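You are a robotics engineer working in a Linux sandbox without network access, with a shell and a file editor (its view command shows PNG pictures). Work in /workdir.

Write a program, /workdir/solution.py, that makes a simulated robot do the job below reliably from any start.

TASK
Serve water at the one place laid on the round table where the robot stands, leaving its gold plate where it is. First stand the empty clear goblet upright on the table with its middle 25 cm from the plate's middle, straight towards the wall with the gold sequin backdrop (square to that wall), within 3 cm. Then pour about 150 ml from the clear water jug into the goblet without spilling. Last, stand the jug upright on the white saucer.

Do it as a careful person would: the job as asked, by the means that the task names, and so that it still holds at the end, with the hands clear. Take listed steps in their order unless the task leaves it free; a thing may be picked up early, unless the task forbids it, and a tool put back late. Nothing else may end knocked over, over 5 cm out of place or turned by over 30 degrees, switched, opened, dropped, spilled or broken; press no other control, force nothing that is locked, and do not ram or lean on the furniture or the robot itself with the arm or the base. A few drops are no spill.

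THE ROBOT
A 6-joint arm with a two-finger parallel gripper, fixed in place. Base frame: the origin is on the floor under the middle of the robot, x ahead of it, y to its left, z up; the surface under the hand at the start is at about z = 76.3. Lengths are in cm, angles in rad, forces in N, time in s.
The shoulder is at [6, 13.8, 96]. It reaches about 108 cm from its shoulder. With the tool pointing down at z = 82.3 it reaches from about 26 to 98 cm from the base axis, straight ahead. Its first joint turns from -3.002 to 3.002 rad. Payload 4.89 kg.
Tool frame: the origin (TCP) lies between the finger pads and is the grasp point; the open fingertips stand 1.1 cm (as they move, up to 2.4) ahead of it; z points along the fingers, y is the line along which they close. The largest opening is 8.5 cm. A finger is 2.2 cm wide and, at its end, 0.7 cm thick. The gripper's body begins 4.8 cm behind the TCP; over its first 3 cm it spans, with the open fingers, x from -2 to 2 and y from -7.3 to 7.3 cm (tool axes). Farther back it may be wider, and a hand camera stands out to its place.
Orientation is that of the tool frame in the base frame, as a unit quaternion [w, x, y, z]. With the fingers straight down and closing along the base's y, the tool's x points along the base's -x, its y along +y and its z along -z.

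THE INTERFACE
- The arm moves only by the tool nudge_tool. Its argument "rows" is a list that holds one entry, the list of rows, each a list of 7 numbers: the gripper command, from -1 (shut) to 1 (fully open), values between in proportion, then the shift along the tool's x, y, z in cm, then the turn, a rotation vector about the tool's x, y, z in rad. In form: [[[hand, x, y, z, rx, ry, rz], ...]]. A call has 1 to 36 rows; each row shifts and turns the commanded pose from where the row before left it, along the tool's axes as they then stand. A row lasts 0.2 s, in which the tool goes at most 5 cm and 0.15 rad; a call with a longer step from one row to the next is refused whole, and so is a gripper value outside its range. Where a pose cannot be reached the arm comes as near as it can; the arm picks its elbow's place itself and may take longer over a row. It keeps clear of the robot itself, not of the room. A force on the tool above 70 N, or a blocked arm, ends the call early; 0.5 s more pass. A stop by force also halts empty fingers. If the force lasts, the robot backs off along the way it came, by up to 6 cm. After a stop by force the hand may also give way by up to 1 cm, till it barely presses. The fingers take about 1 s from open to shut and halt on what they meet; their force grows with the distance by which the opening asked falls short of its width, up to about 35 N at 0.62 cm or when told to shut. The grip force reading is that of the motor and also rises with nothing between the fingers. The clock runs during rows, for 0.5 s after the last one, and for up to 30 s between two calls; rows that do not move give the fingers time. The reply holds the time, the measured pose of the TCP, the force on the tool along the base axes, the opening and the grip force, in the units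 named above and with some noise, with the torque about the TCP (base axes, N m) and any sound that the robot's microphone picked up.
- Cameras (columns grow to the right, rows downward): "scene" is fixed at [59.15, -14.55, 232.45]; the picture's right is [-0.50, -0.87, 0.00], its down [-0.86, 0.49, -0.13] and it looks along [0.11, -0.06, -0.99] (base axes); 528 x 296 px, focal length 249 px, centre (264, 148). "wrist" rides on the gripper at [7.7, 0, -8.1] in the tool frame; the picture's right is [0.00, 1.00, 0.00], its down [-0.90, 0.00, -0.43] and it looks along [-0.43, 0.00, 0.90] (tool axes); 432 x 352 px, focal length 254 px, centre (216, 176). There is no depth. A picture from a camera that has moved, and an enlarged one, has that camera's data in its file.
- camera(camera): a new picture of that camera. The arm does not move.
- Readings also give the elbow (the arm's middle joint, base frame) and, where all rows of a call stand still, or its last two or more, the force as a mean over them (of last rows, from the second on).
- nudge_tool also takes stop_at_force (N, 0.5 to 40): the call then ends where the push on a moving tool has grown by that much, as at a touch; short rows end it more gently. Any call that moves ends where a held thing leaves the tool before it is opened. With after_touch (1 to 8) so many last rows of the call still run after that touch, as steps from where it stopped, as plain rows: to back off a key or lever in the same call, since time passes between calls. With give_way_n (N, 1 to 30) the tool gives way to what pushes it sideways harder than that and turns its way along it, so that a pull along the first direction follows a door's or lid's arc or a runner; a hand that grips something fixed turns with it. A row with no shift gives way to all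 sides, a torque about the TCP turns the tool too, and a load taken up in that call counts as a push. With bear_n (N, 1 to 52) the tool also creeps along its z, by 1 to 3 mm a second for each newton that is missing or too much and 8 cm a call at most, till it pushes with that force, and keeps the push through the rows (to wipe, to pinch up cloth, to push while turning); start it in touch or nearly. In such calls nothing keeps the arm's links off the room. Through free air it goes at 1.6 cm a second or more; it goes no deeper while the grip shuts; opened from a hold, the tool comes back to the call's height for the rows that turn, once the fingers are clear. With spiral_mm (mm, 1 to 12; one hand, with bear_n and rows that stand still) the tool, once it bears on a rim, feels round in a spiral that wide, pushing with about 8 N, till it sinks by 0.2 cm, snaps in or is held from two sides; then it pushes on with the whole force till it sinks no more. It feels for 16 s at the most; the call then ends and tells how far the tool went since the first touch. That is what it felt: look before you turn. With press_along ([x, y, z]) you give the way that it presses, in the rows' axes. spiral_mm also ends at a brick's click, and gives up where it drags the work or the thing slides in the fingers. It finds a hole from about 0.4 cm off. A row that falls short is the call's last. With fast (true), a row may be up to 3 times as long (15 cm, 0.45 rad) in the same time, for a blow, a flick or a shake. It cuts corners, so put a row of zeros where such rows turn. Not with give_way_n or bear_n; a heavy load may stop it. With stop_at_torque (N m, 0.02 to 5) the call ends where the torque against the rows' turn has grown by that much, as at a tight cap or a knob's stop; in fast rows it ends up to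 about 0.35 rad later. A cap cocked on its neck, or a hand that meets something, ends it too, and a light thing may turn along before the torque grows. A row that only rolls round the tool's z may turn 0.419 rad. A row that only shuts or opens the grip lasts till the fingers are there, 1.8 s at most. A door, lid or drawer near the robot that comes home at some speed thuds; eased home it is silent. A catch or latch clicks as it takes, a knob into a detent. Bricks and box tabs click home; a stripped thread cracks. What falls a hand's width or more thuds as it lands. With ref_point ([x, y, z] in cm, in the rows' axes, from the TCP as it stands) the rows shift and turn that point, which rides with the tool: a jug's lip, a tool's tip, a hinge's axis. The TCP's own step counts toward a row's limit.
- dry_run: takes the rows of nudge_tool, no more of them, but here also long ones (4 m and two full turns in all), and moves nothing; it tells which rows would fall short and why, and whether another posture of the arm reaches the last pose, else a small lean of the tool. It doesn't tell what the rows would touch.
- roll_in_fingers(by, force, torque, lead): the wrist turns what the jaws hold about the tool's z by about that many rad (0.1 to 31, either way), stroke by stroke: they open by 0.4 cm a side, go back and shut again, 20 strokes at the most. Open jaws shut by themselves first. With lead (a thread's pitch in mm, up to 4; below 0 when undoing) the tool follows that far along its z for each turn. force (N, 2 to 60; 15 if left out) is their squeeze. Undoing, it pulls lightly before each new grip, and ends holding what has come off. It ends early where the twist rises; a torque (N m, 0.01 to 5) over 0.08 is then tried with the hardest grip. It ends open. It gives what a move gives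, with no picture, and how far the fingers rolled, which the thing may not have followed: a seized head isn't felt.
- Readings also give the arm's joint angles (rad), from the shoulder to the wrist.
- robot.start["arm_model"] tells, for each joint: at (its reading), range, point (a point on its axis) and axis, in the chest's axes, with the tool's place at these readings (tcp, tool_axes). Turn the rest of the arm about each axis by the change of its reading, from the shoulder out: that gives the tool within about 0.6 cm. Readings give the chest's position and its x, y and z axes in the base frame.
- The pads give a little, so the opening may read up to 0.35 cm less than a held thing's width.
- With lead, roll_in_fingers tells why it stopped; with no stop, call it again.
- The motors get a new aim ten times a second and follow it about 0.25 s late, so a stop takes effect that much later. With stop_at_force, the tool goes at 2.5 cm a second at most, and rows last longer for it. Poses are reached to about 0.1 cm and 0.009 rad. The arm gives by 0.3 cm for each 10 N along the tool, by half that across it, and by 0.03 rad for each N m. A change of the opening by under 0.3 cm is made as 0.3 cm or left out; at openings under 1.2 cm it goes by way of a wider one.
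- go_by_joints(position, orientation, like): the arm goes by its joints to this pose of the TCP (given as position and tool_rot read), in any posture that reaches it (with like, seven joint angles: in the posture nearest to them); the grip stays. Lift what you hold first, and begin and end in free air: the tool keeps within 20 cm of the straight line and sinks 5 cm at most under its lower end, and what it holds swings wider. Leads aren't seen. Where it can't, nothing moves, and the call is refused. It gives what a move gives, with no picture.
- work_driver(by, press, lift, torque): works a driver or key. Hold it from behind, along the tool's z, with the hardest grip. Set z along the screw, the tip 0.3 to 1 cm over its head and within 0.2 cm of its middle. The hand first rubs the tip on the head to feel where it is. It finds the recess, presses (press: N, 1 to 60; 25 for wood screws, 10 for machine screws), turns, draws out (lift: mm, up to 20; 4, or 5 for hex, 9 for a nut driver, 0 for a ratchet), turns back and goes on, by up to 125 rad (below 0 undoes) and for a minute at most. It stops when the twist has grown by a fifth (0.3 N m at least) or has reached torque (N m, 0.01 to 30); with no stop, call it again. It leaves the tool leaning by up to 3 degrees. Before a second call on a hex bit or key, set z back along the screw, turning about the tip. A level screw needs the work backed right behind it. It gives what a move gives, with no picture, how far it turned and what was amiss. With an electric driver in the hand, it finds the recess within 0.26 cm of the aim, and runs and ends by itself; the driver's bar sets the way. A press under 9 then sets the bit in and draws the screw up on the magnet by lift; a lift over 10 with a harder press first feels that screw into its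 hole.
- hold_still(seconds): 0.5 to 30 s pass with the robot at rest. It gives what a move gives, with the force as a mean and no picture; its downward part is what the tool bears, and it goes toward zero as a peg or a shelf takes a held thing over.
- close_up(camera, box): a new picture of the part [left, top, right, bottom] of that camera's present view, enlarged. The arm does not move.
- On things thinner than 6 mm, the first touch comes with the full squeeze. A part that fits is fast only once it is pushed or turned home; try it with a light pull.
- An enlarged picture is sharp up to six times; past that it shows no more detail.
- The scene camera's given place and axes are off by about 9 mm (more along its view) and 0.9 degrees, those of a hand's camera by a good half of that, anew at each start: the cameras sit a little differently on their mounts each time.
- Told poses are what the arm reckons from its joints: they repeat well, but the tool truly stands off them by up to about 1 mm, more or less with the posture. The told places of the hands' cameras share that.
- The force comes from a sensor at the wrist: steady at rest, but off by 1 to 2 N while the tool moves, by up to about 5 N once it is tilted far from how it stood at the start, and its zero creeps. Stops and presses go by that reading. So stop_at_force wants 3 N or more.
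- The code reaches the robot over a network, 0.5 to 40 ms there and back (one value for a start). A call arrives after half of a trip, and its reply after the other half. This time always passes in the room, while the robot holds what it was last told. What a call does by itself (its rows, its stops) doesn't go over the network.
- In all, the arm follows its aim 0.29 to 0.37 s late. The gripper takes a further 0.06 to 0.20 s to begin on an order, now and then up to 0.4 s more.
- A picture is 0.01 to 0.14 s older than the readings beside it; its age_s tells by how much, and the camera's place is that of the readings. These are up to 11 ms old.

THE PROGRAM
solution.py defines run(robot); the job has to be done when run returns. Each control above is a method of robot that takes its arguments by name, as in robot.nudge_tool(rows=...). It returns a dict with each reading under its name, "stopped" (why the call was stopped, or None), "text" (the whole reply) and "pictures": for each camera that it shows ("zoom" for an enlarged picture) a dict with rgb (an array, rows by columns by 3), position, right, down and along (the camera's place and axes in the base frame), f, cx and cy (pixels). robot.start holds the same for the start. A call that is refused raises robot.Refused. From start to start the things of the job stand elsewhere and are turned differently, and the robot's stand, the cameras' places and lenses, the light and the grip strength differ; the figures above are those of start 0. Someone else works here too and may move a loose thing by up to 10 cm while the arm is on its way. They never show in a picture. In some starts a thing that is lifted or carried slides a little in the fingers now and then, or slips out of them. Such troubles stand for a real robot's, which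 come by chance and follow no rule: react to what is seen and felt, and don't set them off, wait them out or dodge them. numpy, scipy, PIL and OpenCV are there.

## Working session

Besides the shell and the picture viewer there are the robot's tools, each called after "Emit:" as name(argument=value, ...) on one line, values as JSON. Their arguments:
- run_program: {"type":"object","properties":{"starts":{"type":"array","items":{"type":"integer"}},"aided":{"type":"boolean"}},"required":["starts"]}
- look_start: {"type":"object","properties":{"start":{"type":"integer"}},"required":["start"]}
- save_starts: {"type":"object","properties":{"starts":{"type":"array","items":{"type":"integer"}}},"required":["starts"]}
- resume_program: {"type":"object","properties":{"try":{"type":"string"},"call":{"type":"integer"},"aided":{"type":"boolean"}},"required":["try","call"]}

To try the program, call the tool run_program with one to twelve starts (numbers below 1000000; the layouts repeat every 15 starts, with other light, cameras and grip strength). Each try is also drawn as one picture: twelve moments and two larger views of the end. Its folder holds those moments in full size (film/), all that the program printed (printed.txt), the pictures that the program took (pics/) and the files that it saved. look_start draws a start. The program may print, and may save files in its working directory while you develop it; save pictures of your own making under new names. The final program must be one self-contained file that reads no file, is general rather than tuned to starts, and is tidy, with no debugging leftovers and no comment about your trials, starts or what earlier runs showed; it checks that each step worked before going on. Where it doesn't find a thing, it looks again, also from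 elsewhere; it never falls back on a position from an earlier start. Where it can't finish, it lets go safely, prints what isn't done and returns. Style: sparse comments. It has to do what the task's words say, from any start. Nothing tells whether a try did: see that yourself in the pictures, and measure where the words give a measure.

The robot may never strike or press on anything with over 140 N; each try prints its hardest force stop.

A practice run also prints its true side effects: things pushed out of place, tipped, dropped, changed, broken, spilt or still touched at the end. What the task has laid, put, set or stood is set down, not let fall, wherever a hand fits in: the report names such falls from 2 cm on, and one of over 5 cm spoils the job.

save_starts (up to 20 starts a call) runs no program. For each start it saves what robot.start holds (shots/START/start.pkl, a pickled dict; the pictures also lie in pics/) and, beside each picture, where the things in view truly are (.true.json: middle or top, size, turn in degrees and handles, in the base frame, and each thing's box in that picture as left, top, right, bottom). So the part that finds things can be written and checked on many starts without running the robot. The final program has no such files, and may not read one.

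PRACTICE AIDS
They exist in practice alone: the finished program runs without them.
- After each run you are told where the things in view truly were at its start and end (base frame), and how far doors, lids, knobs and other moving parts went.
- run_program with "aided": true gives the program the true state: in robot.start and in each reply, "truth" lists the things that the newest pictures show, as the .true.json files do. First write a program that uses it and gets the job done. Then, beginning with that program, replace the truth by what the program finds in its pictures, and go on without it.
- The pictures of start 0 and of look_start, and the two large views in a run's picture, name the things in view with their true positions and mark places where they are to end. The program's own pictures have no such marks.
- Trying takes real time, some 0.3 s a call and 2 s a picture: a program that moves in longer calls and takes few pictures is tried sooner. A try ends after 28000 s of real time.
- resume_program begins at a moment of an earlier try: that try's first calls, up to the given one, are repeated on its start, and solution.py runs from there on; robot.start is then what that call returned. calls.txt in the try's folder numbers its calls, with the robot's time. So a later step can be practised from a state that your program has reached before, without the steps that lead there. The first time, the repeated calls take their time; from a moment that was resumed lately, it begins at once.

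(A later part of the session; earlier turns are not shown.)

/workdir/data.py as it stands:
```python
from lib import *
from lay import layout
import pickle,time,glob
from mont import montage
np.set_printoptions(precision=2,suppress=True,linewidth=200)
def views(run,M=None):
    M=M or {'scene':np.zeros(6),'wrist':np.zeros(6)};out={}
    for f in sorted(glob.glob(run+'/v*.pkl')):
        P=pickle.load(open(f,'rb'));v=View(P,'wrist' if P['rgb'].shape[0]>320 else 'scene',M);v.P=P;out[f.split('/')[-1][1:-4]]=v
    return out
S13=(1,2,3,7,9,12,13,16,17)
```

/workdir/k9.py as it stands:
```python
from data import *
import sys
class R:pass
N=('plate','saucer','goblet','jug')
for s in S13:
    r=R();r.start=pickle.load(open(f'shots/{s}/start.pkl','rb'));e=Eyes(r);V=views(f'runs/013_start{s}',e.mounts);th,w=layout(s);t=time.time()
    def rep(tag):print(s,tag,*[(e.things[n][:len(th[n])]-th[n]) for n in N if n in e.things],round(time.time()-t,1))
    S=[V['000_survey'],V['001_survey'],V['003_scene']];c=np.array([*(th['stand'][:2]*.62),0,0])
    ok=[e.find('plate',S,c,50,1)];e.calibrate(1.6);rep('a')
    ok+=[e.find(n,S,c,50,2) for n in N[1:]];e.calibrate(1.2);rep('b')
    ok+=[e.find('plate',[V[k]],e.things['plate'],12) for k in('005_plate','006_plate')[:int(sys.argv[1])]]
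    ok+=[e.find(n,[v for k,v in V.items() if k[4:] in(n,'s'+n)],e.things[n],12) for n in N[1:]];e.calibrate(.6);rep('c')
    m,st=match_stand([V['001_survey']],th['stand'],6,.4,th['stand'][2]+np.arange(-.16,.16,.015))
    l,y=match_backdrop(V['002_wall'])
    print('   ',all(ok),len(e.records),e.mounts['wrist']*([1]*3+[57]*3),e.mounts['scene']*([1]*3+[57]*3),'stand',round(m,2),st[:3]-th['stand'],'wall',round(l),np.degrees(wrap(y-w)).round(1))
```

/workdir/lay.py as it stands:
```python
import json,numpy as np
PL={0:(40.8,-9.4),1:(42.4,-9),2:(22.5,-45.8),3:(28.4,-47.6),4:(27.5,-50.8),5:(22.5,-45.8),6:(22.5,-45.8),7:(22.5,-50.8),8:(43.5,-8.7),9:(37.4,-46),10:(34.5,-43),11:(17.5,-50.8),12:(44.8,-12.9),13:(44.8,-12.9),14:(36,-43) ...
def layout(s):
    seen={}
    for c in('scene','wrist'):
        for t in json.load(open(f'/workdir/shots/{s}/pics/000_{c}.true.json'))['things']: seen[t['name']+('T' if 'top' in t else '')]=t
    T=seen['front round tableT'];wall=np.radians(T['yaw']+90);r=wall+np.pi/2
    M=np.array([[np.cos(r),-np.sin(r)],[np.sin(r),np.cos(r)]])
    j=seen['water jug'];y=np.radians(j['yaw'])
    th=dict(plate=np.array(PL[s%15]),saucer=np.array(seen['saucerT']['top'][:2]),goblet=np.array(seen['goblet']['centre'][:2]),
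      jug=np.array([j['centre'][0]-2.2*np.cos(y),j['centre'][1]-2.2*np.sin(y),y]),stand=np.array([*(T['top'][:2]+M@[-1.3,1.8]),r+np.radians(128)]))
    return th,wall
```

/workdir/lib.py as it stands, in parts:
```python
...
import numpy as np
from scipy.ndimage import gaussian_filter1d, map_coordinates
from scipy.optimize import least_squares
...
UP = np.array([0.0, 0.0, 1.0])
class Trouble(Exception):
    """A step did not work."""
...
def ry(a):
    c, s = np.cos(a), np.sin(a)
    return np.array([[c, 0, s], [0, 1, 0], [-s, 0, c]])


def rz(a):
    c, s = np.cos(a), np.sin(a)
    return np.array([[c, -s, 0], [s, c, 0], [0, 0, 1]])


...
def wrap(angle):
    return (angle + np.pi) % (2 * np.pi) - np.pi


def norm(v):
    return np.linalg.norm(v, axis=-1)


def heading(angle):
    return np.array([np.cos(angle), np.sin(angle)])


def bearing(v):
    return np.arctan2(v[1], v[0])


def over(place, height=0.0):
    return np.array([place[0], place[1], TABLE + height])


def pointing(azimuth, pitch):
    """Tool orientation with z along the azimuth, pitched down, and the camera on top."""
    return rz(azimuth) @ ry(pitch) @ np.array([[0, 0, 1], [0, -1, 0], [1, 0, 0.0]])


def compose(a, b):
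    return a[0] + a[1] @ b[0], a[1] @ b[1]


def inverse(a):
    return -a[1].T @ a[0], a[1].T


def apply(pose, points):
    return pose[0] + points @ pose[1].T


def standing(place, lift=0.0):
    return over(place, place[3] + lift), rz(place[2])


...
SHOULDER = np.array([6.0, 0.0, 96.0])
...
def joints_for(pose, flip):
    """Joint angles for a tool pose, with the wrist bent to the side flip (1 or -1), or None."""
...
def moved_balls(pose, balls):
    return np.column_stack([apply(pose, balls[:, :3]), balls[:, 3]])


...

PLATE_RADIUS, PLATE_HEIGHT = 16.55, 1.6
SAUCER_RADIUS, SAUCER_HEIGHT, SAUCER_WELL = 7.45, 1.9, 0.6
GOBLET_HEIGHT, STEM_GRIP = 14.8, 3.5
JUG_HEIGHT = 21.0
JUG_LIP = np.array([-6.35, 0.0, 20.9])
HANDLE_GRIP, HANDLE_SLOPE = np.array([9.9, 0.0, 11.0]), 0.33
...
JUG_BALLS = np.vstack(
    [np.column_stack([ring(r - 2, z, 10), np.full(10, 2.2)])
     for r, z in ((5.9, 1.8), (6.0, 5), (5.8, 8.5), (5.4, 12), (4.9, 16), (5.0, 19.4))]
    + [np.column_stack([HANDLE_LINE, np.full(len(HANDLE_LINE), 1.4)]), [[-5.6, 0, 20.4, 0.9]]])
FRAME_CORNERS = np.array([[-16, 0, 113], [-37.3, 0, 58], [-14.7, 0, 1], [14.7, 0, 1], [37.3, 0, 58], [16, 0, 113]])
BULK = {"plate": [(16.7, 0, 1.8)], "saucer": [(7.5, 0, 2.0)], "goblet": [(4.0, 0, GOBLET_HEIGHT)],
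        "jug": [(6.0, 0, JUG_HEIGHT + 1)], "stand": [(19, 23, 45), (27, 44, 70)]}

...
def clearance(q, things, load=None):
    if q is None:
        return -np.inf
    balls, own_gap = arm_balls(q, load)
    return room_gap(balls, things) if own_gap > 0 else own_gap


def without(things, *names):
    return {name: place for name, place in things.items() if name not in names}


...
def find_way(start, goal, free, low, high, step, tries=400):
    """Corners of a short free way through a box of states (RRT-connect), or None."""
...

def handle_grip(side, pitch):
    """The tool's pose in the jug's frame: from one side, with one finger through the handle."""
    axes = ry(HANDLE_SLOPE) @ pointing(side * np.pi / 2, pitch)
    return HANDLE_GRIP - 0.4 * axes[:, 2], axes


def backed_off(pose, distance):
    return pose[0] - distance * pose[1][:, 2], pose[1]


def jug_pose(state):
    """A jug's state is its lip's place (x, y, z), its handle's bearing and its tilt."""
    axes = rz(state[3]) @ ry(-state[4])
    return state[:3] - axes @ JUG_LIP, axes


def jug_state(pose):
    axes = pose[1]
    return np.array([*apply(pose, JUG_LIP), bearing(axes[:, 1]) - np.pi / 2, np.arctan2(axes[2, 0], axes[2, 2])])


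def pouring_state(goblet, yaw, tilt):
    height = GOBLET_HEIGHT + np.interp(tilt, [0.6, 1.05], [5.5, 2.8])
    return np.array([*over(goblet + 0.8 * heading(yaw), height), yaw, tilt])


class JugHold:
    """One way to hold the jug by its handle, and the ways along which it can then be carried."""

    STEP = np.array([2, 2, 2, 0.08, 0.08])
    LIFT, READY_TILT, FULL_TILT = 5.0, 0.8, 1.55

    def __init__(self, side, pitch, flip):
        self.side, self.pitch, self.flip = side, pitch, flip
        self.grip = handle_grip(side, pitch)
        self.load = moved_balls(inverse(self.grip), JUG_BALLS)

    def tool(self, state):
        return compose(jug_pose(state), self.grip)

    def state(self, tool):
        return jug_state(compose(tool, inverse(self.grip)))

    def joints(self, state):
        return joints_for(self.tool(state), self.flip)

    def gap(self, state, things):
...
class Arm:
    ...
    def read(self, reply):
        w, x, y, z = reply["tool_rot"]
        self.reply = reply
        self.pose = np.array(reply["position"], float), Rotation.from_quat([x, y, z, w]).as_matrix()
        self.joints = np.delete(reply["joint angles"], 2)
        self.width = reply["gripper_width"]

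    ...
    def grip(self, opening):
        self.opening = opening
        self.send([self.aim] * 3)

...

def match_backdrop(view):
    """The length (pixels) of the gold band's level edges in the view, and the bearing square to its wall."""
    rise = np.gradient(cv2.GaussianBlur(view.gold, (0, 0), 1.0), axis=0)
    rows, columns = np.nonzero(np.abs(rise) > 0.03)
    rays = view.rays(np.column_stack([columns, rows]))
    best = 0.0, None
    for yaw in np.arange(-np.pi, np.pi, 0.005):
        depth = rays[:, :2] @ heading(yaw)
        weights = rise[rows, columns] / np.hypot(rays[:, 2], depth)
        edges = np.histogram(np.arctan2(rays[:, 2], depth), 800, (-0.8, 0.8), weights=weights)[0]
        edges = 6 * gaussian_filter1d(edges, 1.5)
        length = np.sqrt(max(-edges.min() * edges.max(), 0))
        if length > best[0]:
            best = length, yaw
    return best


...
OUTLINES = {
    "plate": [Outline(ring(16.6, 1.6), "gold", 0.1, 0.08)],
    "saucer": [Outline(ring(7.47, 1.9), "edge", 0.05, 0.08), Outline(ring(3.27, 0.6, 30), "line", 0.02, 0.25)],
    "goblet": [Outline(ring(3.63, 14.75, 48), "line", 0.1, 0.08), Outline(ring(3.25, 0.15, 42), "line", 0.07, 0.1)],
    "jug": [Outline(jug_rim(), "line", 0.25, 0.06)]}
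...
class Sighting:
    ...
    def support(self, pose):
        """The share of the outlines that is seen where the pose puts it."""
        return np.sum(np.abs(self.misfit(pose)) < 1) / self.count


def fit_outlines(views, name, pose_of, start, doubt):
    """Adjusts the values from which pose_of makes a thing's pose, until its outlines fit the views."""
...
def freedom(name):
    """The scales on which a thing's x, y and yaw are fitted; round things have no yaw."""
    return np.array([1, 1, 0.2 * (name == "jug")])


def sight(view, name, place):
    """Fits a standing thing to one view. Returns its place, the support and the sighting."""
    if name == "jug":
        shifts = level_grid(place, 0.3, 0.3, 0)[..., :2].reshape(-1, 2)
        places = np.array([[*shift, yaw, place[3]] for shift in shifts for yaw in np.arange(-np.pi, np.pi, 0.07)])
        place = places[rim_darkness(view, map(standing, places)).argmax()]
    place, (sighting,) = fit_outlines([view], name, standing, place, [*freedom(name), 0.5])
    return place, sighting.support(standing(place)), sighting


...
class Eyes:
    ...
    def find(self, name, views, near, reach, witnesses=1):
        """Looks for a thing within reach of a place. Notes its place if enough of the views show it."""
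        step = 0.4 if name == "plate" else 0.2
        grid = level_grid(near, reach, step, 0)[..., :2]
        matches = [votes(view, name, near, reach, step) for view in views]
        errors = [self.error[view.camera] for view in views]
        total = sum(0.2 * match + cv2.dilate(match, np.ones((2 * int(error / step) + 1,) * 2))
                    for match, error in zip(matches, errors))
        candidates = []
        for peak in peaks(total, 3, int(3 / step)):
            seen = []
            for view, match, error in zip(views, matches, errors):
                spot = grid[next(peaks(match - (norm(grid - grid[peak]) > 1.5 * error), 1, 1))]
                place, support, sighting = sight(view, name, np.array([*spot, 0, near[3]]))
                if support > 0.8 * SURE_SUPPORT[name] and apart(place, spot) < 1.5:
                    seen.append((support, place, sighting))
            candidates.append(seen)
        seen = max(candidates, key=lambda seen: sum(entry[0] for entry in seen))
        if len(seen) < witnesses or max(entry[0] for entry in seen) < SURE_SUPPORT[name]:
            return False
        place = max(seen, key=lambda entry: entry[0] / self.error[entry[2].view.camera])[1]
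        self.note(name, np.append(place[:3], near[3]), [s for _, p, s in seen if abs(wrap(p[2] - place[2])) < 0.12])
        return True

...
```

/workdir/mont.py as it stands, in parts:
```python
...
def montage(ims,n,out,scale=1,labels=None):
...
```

```bash
cd /workdir && python3 - <<'E'
import re
def sub(f,a,b):
    s=open(f).read();assert a in s,(f,a);open(f,'w').write(s.replace(a,b))
sub('src/a_core.py','gaussian_filter1d, map_coordinates','gaussian_filter1d')
sub('src/b_things.py','''PLATE_RADIUS, PLATE_HEIGHT = 16.55, 1.6
SAUCER_RADIUS, SAUCER_HEIGHT, SAUCER_WELL = 7.45, 1.9, 0.6
''','''SAUCER_SEAT = 1.2
''')
sub('src/b_things.py','FRAME_CORNERS =','''GOBLET_BALLS = np.array([[0, 0, 5.3, 3.3], [0, 0, 10, 4.2], [0, 0, 13, 4.3]])
FRAME_CORNERS =''')
sub('src/b_things.py','"stand": [(19, 23','"stand": [(19, 0, 0.6), (19, 23')
s=open('src/c_plan.py').read()
s=s[:s.index('def handle_grip')]+'''def backed_off(pose, distance):
    return pose[0] - distance * pose[1][:, 2], pose[1]


class Hold:
    """One way to hold a thing, and the ways along which it can then be carried.

    The thing's state is the place (x, y, z) of its pivot, its yaw and its tilt.
    """

    STEP = np.array([2, 2, 2, 0.08, 0.08])
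    APPROACH = 9.0

    def __init__(self, grip, flip):
        self.planned = self.grip = grip
        self.flip = flip

    def pose(self, state):
        axes = rz(state[3]) @ ry(-state[4])
        return state[:3] - axes @ self.PIVOT, axes

    def state(self, pose):
        axes = pose[1]
        return np.array([*apply(pose, self.PIVOT), bearing(axes[:, 1]) - np.pi / 2, np.arctan2(axes[2, 0], axes[2, 2])])

    def tool(self, state):
        return compose(self.pose(state), self.grip)

    def held(self, tool):
        return compose(tool, inverse(self.grip))

    def joints(self, state):
        return joints_for(self.tool(state), self.flip)

    def gap(self, state, things):
        return clearance(self.joints(state), without(things, self.NAME), moved_balls(inverse(self.grip), self.BALLS))

    def standing_gap(self, place, things):
        """The room for the arm as it takes the thing from the place or leaves it there."""
        tool = compose(standing(place), self.grip)
        gaps = [clearance(joints_for(backed_off(tool, distance), self.flip), without(things, self.NAME))
                for distance in np.linspace(0, self.APPROACH, 4)]
        return min(*gaps, self.gap(self.state(standing(place, self.LIFT)), things))

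    def turns_to(self, start, goal):
        """The goal with its yaw counted so that the wrist gets there without passing a joint's end."""
        turn = wrap(goal[3] - start[3])
        for whole in (turn, turn - 2 * np.pi * np.sign(turn)):
            goal = np.array([*goal[:3], start[3] + whole, goal[4]])
            joints = [q for q in map(self.joints, np.linspace(start, goal, 14)) if q is not None]
            if len(joints) > 1 and np.abs(np.diff(joints, axis=0)).max() < 2.5:
                return goal
        return None

    def way(self, start, goal, things):
        def free(state):
            margin = min(3.0, *(gap + 0.2 * norm((state - end) / self.STEP) for end, gap in ends))
            return self.gap(state, things) > margin

        goal = self.turns_to(start, goal)
        if goal is None or self.joints(goal) is None:
            return None
        ends = [(state, self.gap(state, things) - 0.3) for state in (start, goal)]
        low = np.minimum(start, goal) - [20, 20, 0, 0.6, 0]
        high = np.maximum(start, goal) + [20, 20, 20, 0.6, 0]
        return find_way(start, goal, free, low, high, self.STEP, 500)

    def way_to_stand(self, start, place, things):
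        """A way to just over the place, ending at the yaw that suits the arm best."""
        options = []
        for yaw in start[3] + np.arange(-np.pi, np.pi, np.pi / 24):
            place = np.array([*place[:2], yaw, place[3]])
            room = self.standing_gap(place, things)
            goal = self.turns_to(start, self.state(standing(place, self.LIFT))) if room > 0 else None
            if goal is not None:
                options.append((min(room, 3) - 0.6 * abs(goal[3] - start[3]), goal))
        ways = (self.way(start, goal, things) for _, goal in best_first(options)[:8])
        return next(filter(None, ways), None)


class StemHold(Hold):
    NAME, PIVOT, BALLS = "goblet", np.zeros(3), GOBLET_BALLS
    LIFT, OPENING, WIDTHS = 3.0, 6.0, (0.5, 2.5)

    def __init__(self, pitch, flip):
        axes = pointing(0, pitch)
        super().__init__((STEM_GRIP * UP - 0.9 * axes[:, 2], axes), flip)


class HandleHold(Hold):
    """From one side of the jug, with one finger through its handle."""

    NAME, PIVOT, BALLS = "jug", JUG_LIP, JUG_BALLS
    LIFT, OPENING, WIDTHS = 5.0, 4.0, (1.0, 3.0)

    def __init__(self, side, pitch, flip):
        self.side, self.pitch = side, pitch
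        axes = ry(HANDLE_SLOPE) @ pointing(side * np.pi / 2, pitch)
        super().__init__((HANDLE_GRIP - 0.4 * axes[:, 2], axes), flip)


def best_first(options):
    return sorted(options, key=lambda option: -option[0])


def plan_moving(name, goal, things):
    """The best hold for moving a thing to the goal, and the thing's place with the yaw that it is taken at."""
    place = things[name]
    if name == "jug":
        choices = [(hold, place, 4 * hold.pitch) for hold in handle_holds()]
    else:
        radial = bearing(place[:2] - SHOULDER[:2])
        choices = [(StemHold(pitch, flip), np.array([*place[:2], radial + turn, 0]), -0.5 * abs(turn) - 3 * pitch)
                   for pitch in (0.45, 0.6) for flip in (-1, 1) for turn in np.arange(-1.6, 1.7, 0.2)]
    options = [(min(hold.standing_gap(start, things), 3), merit, hold, start) for hold, start, merit in choices]
    options = [(room + merit, hold, start) for room, merit, hold, start in options if room > 0.3]
    for _, hold, start in best_first(options)[:8]:
        if hold.way_to_stand(hold.state(standing(start, hold.LIFT)), goal, things):
            return hold, start
    raise Trouble(f"there is no way to move the {name}")


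def handle_holds():
    return [HandleHold(side, pitch, flip) for side in (1, -1) for pitch in (0.8, 0.7, 0.6) for flip in (1, -1)]


READY_TILT, FULL_TILT = 0.8, 1.55


def pouring_state(goblet, yaw, tilt):
    height = GOBLET_HEIGHT + np.interp(tilt, [0.6, 1.05], [5.5, 2.8])
    return np.array([*over(goblet[:2] + 0.8 * heading(yaw), height), yaw, tilt])


def pouring_options(hold, start, things):
    """The states from which the jug can pour into the goblet, each with its merit."""
    options = []
    for yaw in start[3] + np.arange(-np.pi, np.pi, 0.1):
        room = np.inf
        for tilt in np.linspace(FULL_TILT, READY_TILT, 5):
            if room > 0.5:
                room = min(room, hold.gap(pouring_state(things["goblet"], yaw, tilt), without(things, "goblet")))
        goal = hold.turns_to(start, pouring_state(things["goblet"], yaw, READY_TILT)) if room > 0.5 else None
        if goal is not None:
            options.append((min(room, 3) - 0.4 * abs(goal[3] - start[3]), goal))
    return options


def plan_pouring(things):
    """The best hold on the jug for pouring and then standing it on the saucer."""
    options = []
    for hold in handle_holds():
        start = hold.state(standing(things["jug"], hold.LIFT))
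        room = hold.standing_gap(things["jug"], things)
        if room > 0.5:
            options += [(merit + min(room, 3) + 4 * hold.pitch, hold, start, goal)
                        for merit, goal in pouring_options(hold, start, things)]
    for _, hold, start, goal in best_first(options)[:12]:
        if hold.way(start, goal, things) and hold.way_to_stand(goal, seat(things["saucer"]), things):
            return hold
    raise Trouble("there is no way to pour")


def seat(saucer):
    return np.array([*saucer[:3], SAUCER_SEAT])


'''
open('src/c_plan.py','w').write(s)
sub('src/g_fit.py','''    place, (sighting,) = fit_outlines([view], name, standing, place, [*freedom(name), 0.5])
    return place, sighting.support(standing(place)), sighting
''','''    ray = over(place, place[3] + OUTLINES[name][0].curve[0, 2]) - view.pose()[0]
    values, (sighting,) = fit_outlines([view], name, pose_of, [*place[:3], 0], [*freedom(name), 0.5 / norm(ray)])
    return np.array([*values[:3], place[3]]), sighting.support(pose_of(values)), sighting
''')
sub('src/g_fit.py','''sighting."""
    if name == "jug":''','''sighting."""
    def pose_of(values):  # the last value takes up an error in the camera's distance
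        return over(values, place[3]) + values[3] * ray, rz(values[2])

    if name == "jug":''')
sub('src/h_eyes.py','np.append(place[:3], near[3])','place')
sub('lay.py','    return th,wall','''    th={k:np.append(v,[0,0])[:4] for k,v in th.items()}
    return th,wall''')
E
cat > t.py <<'E'
from data import *
for s in range(15):
    th,wall=layout(s);goal=th['plate']+[*25*heading(wall),0,0]
    t=time.time();h,p=plan_moving('goblet',goal,th);w=h.way_to_stand(h.state(standing(p,3)),goal,th)
    print(s,f'{time.time()-t:.1f}s goblet',h.flip,h.grip[1][2,2].round(2),(p[2]-bearing(p[:2]-SHOULDER[:2])).round(2),h.standing_gap(p,th).round(1),*w)
    th['goblet']=goal
    t=time.time();h=plan_pouring(th);t=time.time()-t
    st=h.state(standing(th['jug'],5));m,g=best_first(pouring_options(h,st,th))[0]
    print(f'   {t:.1f}s',h.side,h.pitch,h.flip,'turn %.2f entry %.1f room %.1f'%(g[3]-st[3],h.standing_gap(th['jug'],th),m+.4*abs(g[3]-st[3])),len(h.way(st,g,th)),*h.way_to_stand(g,seat(th['saucer']),th))
E
cat src/[a-h]_*.py > lib.py; python3 t.py; sed -i "s/st\[:3\]-th\['stand'\]/st-th['stand']/" k9.py; python3 k9.py 1
```

```text
0 0.3s goblet -1 -0.43 -0.0 2.4 [ 74.3  -20.5   79.3   -0.29   0.  ] [ 58.48 -27.08  79.3   -0.68   0.  ]
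   0.5s 1 0.6 1 turn -1.24 entry 0.7 room 3.0 4 [ 58.13 -27.8   95.4   -2.03   0.8 ] [ 44.73 -18.37 109.65  -1.52   0.56] [ 45.97 -11.17 109.42  -1.47   0.49] [ 52.85  19.91 103.4   -1.24   0.  ]
1 0.3s goblet -1 -0.43 -0.0 2.4 [ 77.8  -17.    79.3   -0.23   0.  ] [ 60.08 -26.68  79.3   -0.76   0.  ]
   0.5s -1 0.8 1 turn -0.04 entry 4.6 room 3.0 2 [ 60.73 -26.21  95.4    0.62   0.8 ] [ 55.51  -2.69 101.16   0.63   0.26] [ 52.84   9.   103.4    0.62   0.  ]
2 0.2s goblet -1 -0.43 0.2 2.4 [ 43.  -72.   79.3  -0.9   0. ] [ 22.5  -70.8   79.3   -1.55   0.  ]
   0.5s 1 0.6 -1 turn -0.24 entry 4.6 room 2.9 3 [ 21.73 -70.58  95.4   -3.42   0.8 ] [ 28.36 -64.67 105.36  -3.54   0.63] [ 66.21 -35.83 103.4   -3.42   0.  ]
3 0.2s goblet -1 -0.43 -0.0 2.4 [ 48.   -77.    79.3   -1.07   0.  ] [ 28.4  -72.6   79.3   -1.46   0.  ]
   0.6s 1 0.8 -1 turn -0.14 entry 4.6 room 3.0 3 [ 27.6  -72.61  95.4   -3.13   0.8 ] [ 32.44 -61.07 101.92  -3.08   0.67] [ 70.35 -40.6  103.4   -3.13   0.  ]
4 0.2s goblet -1 -0.43 -0.0 2.4 [ 48.   -77.    79.3   -1.07   0.  ] [ 27.5  -75.8   79.3   -1.46   0.  ]
   0.3s -1 0.6 1 turn 0.26 entry 4.6 room 2.2 2 [ 28.26 -75.56  95.4    0.31   0.8 ] [ 46.04 -47.31 102.21   0.31   0.14] [ 49.75 -41.84 103.4    0.31   0.  ]
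5 0.2s goblet -1 -0.43 -0.0 2.4 [ 43.  -72.   79.3  -1.1   0. ] [ 22.5  -70.8   79.3   -1.49   0.  ]
   0.4s -1 0.6 -1 turn -1.54 entry 4.6 room 2.2 2 [ 23.27 -70.58  95.4   -6.01   0.8 ] [ 40.96 -42.12 102.21  -5.9    0.14] [ 44.66 -36.6  103.4   -5.88   0.  ]
6 0.2s goblet -1 -0.43 -0.0 2.4 [ 43.  -72.   79.3  -1.1   0. ] [ 22.5  -70.8   79.3   -1.49   0.  ]
   0.3s -1 0.6 1 turn 0.16 entry 4.6 room 2.2 2 [ 23.27 -70.58  95.4    0.28   0.8 ] [ 41.2  -38.49 102.36   0.28   0.12] [ 44.3  -33.26 103.4    0.28   0.  ]
7 0.2s goblet -1 -0.43 -0.0 2.4 [ 43.   -77.    79.3   -1.12   0.  ] [ 22.5  -75.8   79.3   -1.52   0.  ]
   0.2s -1 0.6 1 turn 0.76 entry 4.6 room 2.2 2 [ 23.25 -75.53  95.4    0.34   0.8 ] [ 66.11 -48.11 103.4    0.34   0.  ]
8 0.3s goblet -1 -0.43 -0.0 2.4 [ 77.8  -17.    79.3   -0.23   0.  ] [ 61.18 -26.38  79.3   -0.76   0.  ]
   0.5s 1 0.6 1 turn -1.14 entry 0.9 room 3.0 4 [ 60.9  -27.13  95.4   -1.93   0.8 ] [ 57.04 -14.37 114.1   -2.04   0.57] [ 64.86  27.37 103.4   -1.14   0.  ]
9 0.2s goblet -1 -0.43 -0.0 2.4 [ 48.   -77.    79.3   -1.07   0.  ] [ 37.4  -71.    79.3   -1.46   0.  ]
   0.4s 1 0.6 1 turn -1.44 entry 0.8 room 3.0 4 [ 36.61 -71.1   95.4   -3.01   0.8 ] [ 39.89 -64.36 113.68  -3.08   0.58] [ 48.15 -56.55 111.01  -2.78   0.42] [ 69.04 -36.54 103.4   -1.97   0.  ]
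10 0.2s goblet -1 -0.43 -0.0 2.4 [ 43.  -72.   79.3  -1.1   0. ] [ 34.5  -68.    79.3   -1.49   0.  ]
   0.5s 1 0.6 1 turn -1.64 entry 0.8 room 3.0 4 [ 33.7  -67.94  95.4   -3.21   0.8 ] [ 35.79 -56.94 100.6   -3.08   0.68] [ 66.24 -30.72 103.4   -2.03   0.  ]
11 0.2s goblet -1 -0.43 -0.0 2.4 [ 38.   -77.    79.3   -1.18   0.  ] [ 17.5  -75.8   79.3   -1.57   0.  ]
   0.4s -1 0.6 -1 turn -1.24 entry 4.6 room 2.1 2 [ 18.25 -75.52  95.4   -5.92   0.8 ] [ 31.97 -57.59 101.15  -5.91   0.27] [ 38.77 -48.16 103.4   -5.92   0.  ]
12 0.3s goblet -1 -0.43 -0.0 2.4 [ 77.8  -17.    79.3   -0.23   0.  ] [ 62.48 -30.58  79.3   -0.76   0.  ]
   0.6s 1 0.6 1 turn -2.04 entry 4.6 room 2.9 3 [ 61.79 -30.98  95.4   -2.62   0.8 ] [ 59.11 -22.41 102.63  -2.51   0.66] [ 53.95  20.63 103.4   -1.31   0.  ]
13 0.3s goblet -1 -0.43 -0.0 2.4 [ 77.8  -17.    79.3   -0.23   0.  ] [ 62.48 -30.58  79.3   -0.76   0.  ]
   0.5s 1 0.6 1 turn -1.84 entry 0.8 room 2.9 3 [ 61.78 -30.97  95.4   -2.63   0.8 ] [ 58.56 -20.1  101.38  -2.4    0.57] [ 60.32  25.29 103.4   -1.19   0.  ]
14 0.2s goblet -1 -0.43 -0.0 2.4 [ 48.   -72.    79.3   -1.04   0.  ] [ 36.   -68.    79.3   -1.57   0.  ]
   0.5s 1 0.6 1 turn -1.54 entry 0.8 room 3.0 4 [ 35.2  -68.02  95.4   -3.11   0.8 ] [ 38.31 -51.26 104.59  -2.94   0.61] [ 67.86 -30.96 103.4   -1.93   0.  ]
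1 a [-1.26 -0.56  0.    0.  ] 0.2
1 b [ 0.08 -0.19  0.    0.  ] [ 0.13 -0.17  0.    0.  ] [ 0.05 -0.25  0.    0.  ] [ 0.05 -0.39 -0.01  0.  ] 1.7
1 c [ 0.04 -0.01  0.    0.  ] [0.04 0.08 0.   0.  ] [0.03 0.04 0.   0.  ] [-0.12 -0.12 -0.01  0.  ] 2.3
    True 4 [-0.64 -0.22  0.49  0.    0.18 -0.08] [ 0.2  -0.28 -0.47  0.38 -0.21  0.22] stand 0.62 [-0.4   0.   -0.01  0.  ] wall 151 1.1
2 a [ 0.52 -0.53  0.    0.  ] 0.2
2 b [0.21 0.04 0.   0.  ] [0.23 0.01 0.   0.  ] [ 0.24 -0.06  0.    0.  ] [ 0.48 -0.05 -6.31  0.  ] 1.8
2 c [0.06 0.05 0.   0.  ] [0.05 0.04 0.   0.  ] [ 0.06 -0.    0.    0.  ] [ 0.26 -0.01 -6.3   0.  ] 2.5
    True 4 [ 0.08  0.38 -0.82 -0.    0.15 -0.09] [-0.28 -0.53 -0.7   0.06  0.26 -0.54] stand 0.62 [-0.4   0.4  -0.01  0.  ] wall 134 2.5
3 a [ 0.08 -0.09  0.    0.  ] 0.2
3 b [ 0.12 -0.1   0.    0.  ] [ 0.15 -0.09  0.    0.  ] [ 0.17 -0.16  0.    0.  ] [ 0.4  -0.11 -0.02  0.  ] 1.7
3 c [-0.   -0.09  0.    0.  ] [ 0.02 -0.13  0.    0.  ] [-0.01 -0.13  0.    0.  ] [ 0.22 -0.1  -0.01  0.  ] 2.3
    True 4 [ 0.08 -0.43  0.86 -0.    0.11  0.13] [-0.23  0.11 -1.73 -0.29  0.68 -0.47] stand 0.61 [ 0.  -0.4  0.   0. ] wall 156 0.8
7 a [ 0.34 -0.98  0.    0.  ] 0.1
7 b [ 0.09 -0.12  0.    0.  ] [ 0.19 -0.05  0.    0.  ] [ 0.15 -0.1   0.    0.  ] [-0.06 -0.02 -0.01  0.  ] 1.7
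7 c [-0.05 -0.04  0.    0.  ] [ 0.04 -0.01  0.    0.  ] [ 0.01 -0.07  0.    0.  ] [-0.19  0.03 -0.02  0.  ] 2.3
    True 4 [ 0.01  0.6  -0.18 -0.63 -0.14  0.43] [-0.36  0.06 -2.14  0.16  1.21 -0.57] stand 0.62 [-0.4   0.   -0.01  0.  ] wall 166 -51.6
9 a [0.08 0.02 0.   0.  ] 0.2
9 b [-0.11 -0.12  0.    0.  ] [-0.08 -0.2   0.    0.  ] [-0.15 -0.23  0.    0.  ] [-0.06 -0.1  -0.01  0.  ] 1.7
9 c [-0.11 -0.    0.    0.  ] [-0.13 -0.04  0.    0.  ] [-0.12 -0.03  0.    0.  ] [-0.13  0.11 -0.01  0.  ] 2.3
    True 4 [-0.18 -0.27  0.11  0.23  0.19  0.05] [-0.01  0.23 -0.96  0.89 -0.56 -0.22] stand 0.62 [0.   0.   0.02 0.  ] wall 148 1.1
12 a [0.62 0.   0.   0.  ] 0.2
12 b [ 0.02 -0.01  0.    0.  ] [0.19 0.02 0.   0.  ] [ 0.14 -0.02  0.    0.  ] [ 0.1   0.09 -0.    0.  ] 1.6
12 c [0.01 0.08 0.   0.  ] [0.18 0.08 0.   0.  ] [0.11 0.1  0.   0.  ] [ 0.01  0.18 -0.    0.  ] 2.1
    True 4 [ 0.48 -0.12  0.01 -0.4  -0.31 -0.1 ] [ 0.31 -0.12 -0.45  0.13  0.56  0.05] stand 0.62 [-0.4   0.   -0.01  0.  ] wall 151 1.7
13 a [-0.07  0.09  0.    0.  ] 0.2
13 b [-0.03 -0.12  0.    0.  ] [ 0.19 -0.07  0.    0.  ] [ 0.12 -0.14  0.    0.  ] [0.09 0.01 0.01 0.  ] 1.6
13 c [0.03 0.01 0.   0.  ] [0.18 0.08 0.   0.  ] [ 0.14 -0.    0.    0.  ] [0.06 0.15 0.01 0.  ] 2.2
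    True 4 [-0.09 -0.08 -0.5   0.36 -0.12 -0.2 ] [-0.1  -0.4  -0.27  0.27  0.26 -0.19] stand 0.62 [-0.8 -0.4  0.   0. ] wall 146 1.1
16 a [1.19 1.52 0.   0.  ] 0.1
16 b [0.01 0.08 0.   0.  ] [-0.05  0.13  0.    0.  ] [0.08 0.17 0.   0.  ] [-0.16  0.   -0.01  0.  ] 1.7
16 c [-0.15 -0.18  0.    0.  ] [-0.15  0.06  0.    0.  ] [-0.06  0.13  0.    0.  ] [-0.3  -0.06 -0.01  0.  ] 2.3
    True 4 [-1.02 -0.58  0.7  -0.45  0.15  0.24] [-0.15 -0.46  0.45  0.5   0.63 -0.19] stand 0.65 [ 0.4 -0.4  0.   0. ] wall 156 1.4
17 a [0.15 0.46 0.   0.  ] 0.2
17 b [-0.23  0.08  0.    0.  ] [-0.13 -0.14  0.    0.  ] [-0.31 -0.09  0.    0.  ] [ 0.01 -0.18 -0.03  0.  ] 1.7
17 c [-0.06  0.13  0.    0.  ] [-0.03  0.13  0.    0.  ] [-0.06  0.13  0.    0.  ] [ 0.13  0.1  -0.01  0.  ] 2.2
    True 4 [ 0.11 -0.31 -0.26  0.07  0.02 -0.54] [-0.07 -0.43 -0.93  1.18  0.04  0.29] stand 0.62 [ 0.   -0.4   0.02  0.  ] wall 156 0.8
```

```bash
cd /workdir && cat > k10.py <<'E'
from data import *
ims=[]
for s in (1,2,7):
    V=views(f'runs/013_start{s}');v=V['002_wall'];ims.append(v.P['rgb'][...,::-1].copy())
for s in (1,2,7):
    V=views(f'runs/013_start{s}');v=V['002_wall'];ims.append(np.dstack([np.uint8(255*v.gold)]*3))
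montage(ims,3,'pics/m.png')
E
python3 k10.py; cat mont.py
```

```text
import sys,glob,pickle,cv2,numpy as np,os
def load(f):
    return pickle.load(open(f,'rb'))['rgb'][:,:,::-1].copy() if f.endswith('pkl') else cv2.imread(f)
def montage(ims,n,out,scale=1,labels=None):
    h=max(i.shape[0] for i in ims);w=max(i.shape[1] for i in ims)
    M=np.zeros((h*((len(ims)+n-1)//n),w*n,3),np.uint8)
    for k,i in enumerate(ims):
        i=np.ascontiguousarray(i)
        if labels: cv2.putText(i,labels[k],(3,13),0,.45,(0,0,255),1)
        M[k//n*h:k//n*h+i.shape[0],k%n*w:k%n*w+i.shape[1]]=i
    if scale!=1: M=cv2.resize(M,None,fx=scale,fy=scale,interpolation=cv2.INTER_CUBIC if scale>1 else cv2.INTER_AREA)
    cv2.imwrite(out,M)
if __name__=='__main__':
    fs=sys.argv[3:]
    montage([load(f) for f in fs],int(sys.argv[1]),'pics/m.png',float(sys.argv[2]),[f.replace('runs/','').replace('pics/','')[:-4] for f in fs])
```

View /workdir/pics/m.png

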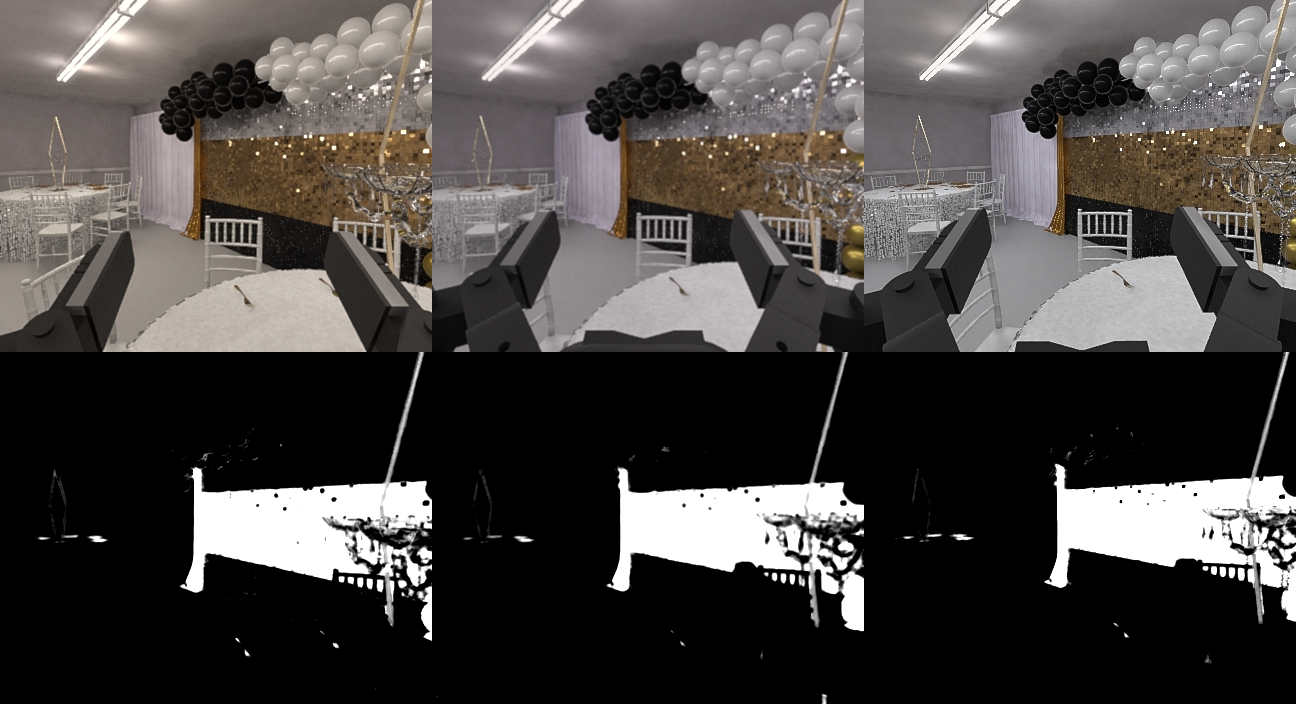

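```bash
cd /workdir && python3 - <<'E'
s=open('src/e_view.py').read()
s=s[:s.index('def match_backdrop')]+'''def longest_edge(view, rise):
    """The rays along the longest straight crest of a vertical gradient."""
    crest = (rise > 0.15) & (rise >= np.roll(rise, 1, axis=0)) & (rise > np.roll(rise, -1, axis=0))
    rays = view.rays(np.argwhere(crest)[:, ::-1])
    if len(rays) < 10:
        return rays
    normals = np.cross(*np.random.default_rng(0).choice(rays, (2, 3000)))
    near = np.abs(normals @ rays.T) * view.focal < 1.2 * norm(normals)[:, None]
    return rays[near[near.sum(axis=1).argmax()]]


def match_backdrop(view):
    """The bearing square to the wall whose gold band the view shows, from the band's two edges, or None."""
    rise = np.gradient(cv2.GaussianBlur(view.gold, (0, 0), 1.0), axis=0)
    top, bottom = longest_edge(view, rise), longest_edge(view, -rise)
    if min(len(top), len(bottom)) < 60:
        return None
    along = np.cross(*(np.linalg.svd(edge, full_matrices=False)[2][-1] for edge in (top, bottom)))
    if norm(along) < 0.1 or abs(along[2]) > 0.06 * norm(along):
        return None
    square = np.cross(along, UP)
    return bearing(square * (square @ top.mean(axis=0)))


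'''
open('src/e_view.py','w').write(s)
E
cat src/[a-h]_*.py > lib.py; cat > k10.py <<'E'
from data import *
for s in S13:
    V=views(f'runs/013_start{s}');th,w=layout(s)
    print(s,np.degrees(wrap(match_backdrop(V['002_wall'])-w)).round(2),[(k,np.degrees(wrap(m-w)).round(1)) for k,v in V.items() if (m:=match_backdrop(v)) is not None and k!='002_wall'])
E
python3 k10.py; cat runs/012_start5/printed.txt | cut -c1-210 | sed -n '1,19p'
```

```text
1 1.11 [('001_survey', np.float64(39.7))]
2 1.69 []
3 0.67 [('001_survey', np.float64(39.6)), ('012_goblet', np.float64(38.5))]
7 0.72 [('001_survey', np.float64(38.1))]
9 0.94 [('001_survey', np.float64(41.3)), ('003_scene', np.float64(-54.1)), ('011_sgoblet', np.float64(-52.5))]
12 0.74 [('001_survey', np.float64(40.1))]
13 0.69 [('001_survey', np.float64(40.2))]
16 1.02 [('001_survey', np.float64(40.6)), ('003_scene', np.float64(-54.5))]
17 0.75 [('001_survey', np.float64(40.3)), ('003_scene', np.float64(-50.4))]
{'saucer': array([ 50.5, -34.1]), 'goblet': array([ 43., -72.]), 'jug': array([ 69.23, -51.53,   1.82]), 'stand': array([ 38.7 , -98.2 ,   8.52]), 'plate': array([ 21.31, -42.86])}
pre t 11.3 p [ 38.95 -64.05  84.11] err [0.02 0.02 0.  ] [-0.11 -0.01  0.2 ] F [-2.46, 0.39, -1.48] T [-0.15, -0.27, 0.21] w 8.53 0.1  
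at t 14.8 p [ 42.65 -71.31  80.2 ] err [ 0.02 -0.03  0.01] [-0.11 -0.01  0.2 ] F [-1.43, 1.0, -1.91] T [-0.22, -0.23, 0.08] w 5.05 0.0  
shut t 17.9 p [ 42.65 -71.31  80.21] err [ 0.02 -0.03  0.02] [-0.11 -0.01  0.2 ] F [-1.48, 0.82, -1.91] T [-0.22, -0.22, 0.08] w 1.05 30.8  
lift t 20.9 p [ 42.64 -71.35  81.72] err [ 0.01 -0.07  0.03] [-0.11 -0.01  0.2 ] F [-2.21, 0.11, -3.3] T [-0.08, -0.23, 0.19] w 1.05 30.7  
   TRUE goblet {'centre': [42.9, -72.1, 85.2], 'yaw': -180.0, 'tilt': 0, 'foot_top_z': [77.7, 92.6]}
there t 26.0 p [ 21.23 -67.1   81.7 ] err [ 0.1  -0.03  0.01] [-0.05 -0.31 -0.06] F [-2.03, 0.22, -3.19] T [-0.1, -0.2, 0.21] w 0.99 30.5  
down t 29.4 p [ 21.23 -67.05  80.23] err [0.1  0.02 0.04] [-0.06 -0.23  0.07] F [-2.09, -1.21, -1.58] T [-0.08, -0.11, 0.27] w 0.99 31.3  
back t 33.3 p [ 19.42 -59.21  84.1 ] err [ 0.07 -0.05 -0.01] [-0.08 -0.09 -0.01] F [-2.1, -0.8, -1.7] T [-0.07, -0.24, 0.24] w 4.99 0.0  
   TRUE goblet {'centre': [21.3, -67.9, 83.7], 'yaw': 166.0, 'tilt': 0, 'foot_top_z': [76.3, 91.1]}
1 0.8 1
pre t 46.6 p [ 72.73 -38.25  93.69] err [ 0.07 -0.03  0.01] [-0.07 -0.17  0.05] F [-0.62, -1.57, -0.52] T [0.1, -0.02, -0.14] w 4.0 0.2  
at t 50.3 p [ 67.14 -41.85  87.6 ] err [ 0.05 -0.08  0.03] [-0.07 -0.17  0.05] F [-0.51, -1.56, -0.92] T [0.12, 0.07, -0.16] w 4.0 0.1  
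shut t 53.2 p [ 67.18 -41.89  87.63] err [ 0.09 -0.12  0.06] [-0.56 -0.35  0.02] F [-0.35, -4.68, 1.07] T [-0.17, -0.15, -0.29] w 1.49 30.7  
lift t 57.2 p [ 67.2  -41.77  92.54] err [ 0.11  0.   -0.03] [-0.07 -0.07  0.03] F [-0.77, -1.72, -14.07] T [1.24, 0.37, -0.15] w 1.61 31.0  
   TRUE water jug {'centre': [69.5, -48.9, 91.2], 'yaw': 110.0, 'tilt': 3, 'foot_top_z': [80.2, 102.3], 'handles': [[66.7, -41.6, 94.6]]}
over t 66.0 p [  7.86 -54.35 100.38] err [ 0.09  0.04 -0.04] [ 0.07 -0.1  -0.02] F [-0.03, -1.64, -13.73] T [0.45, 0.39, -0.21] w 1.49 31.1  
   TRUE water jug {'centre': [11.0, -57.4, 94.3], 'yaw': 141.0, 'tilt': 47, 'foot_top_z': [80.5, 108.1], 'handles': [[8.3, -55.4, 102.1]]}
CALLMARK
```

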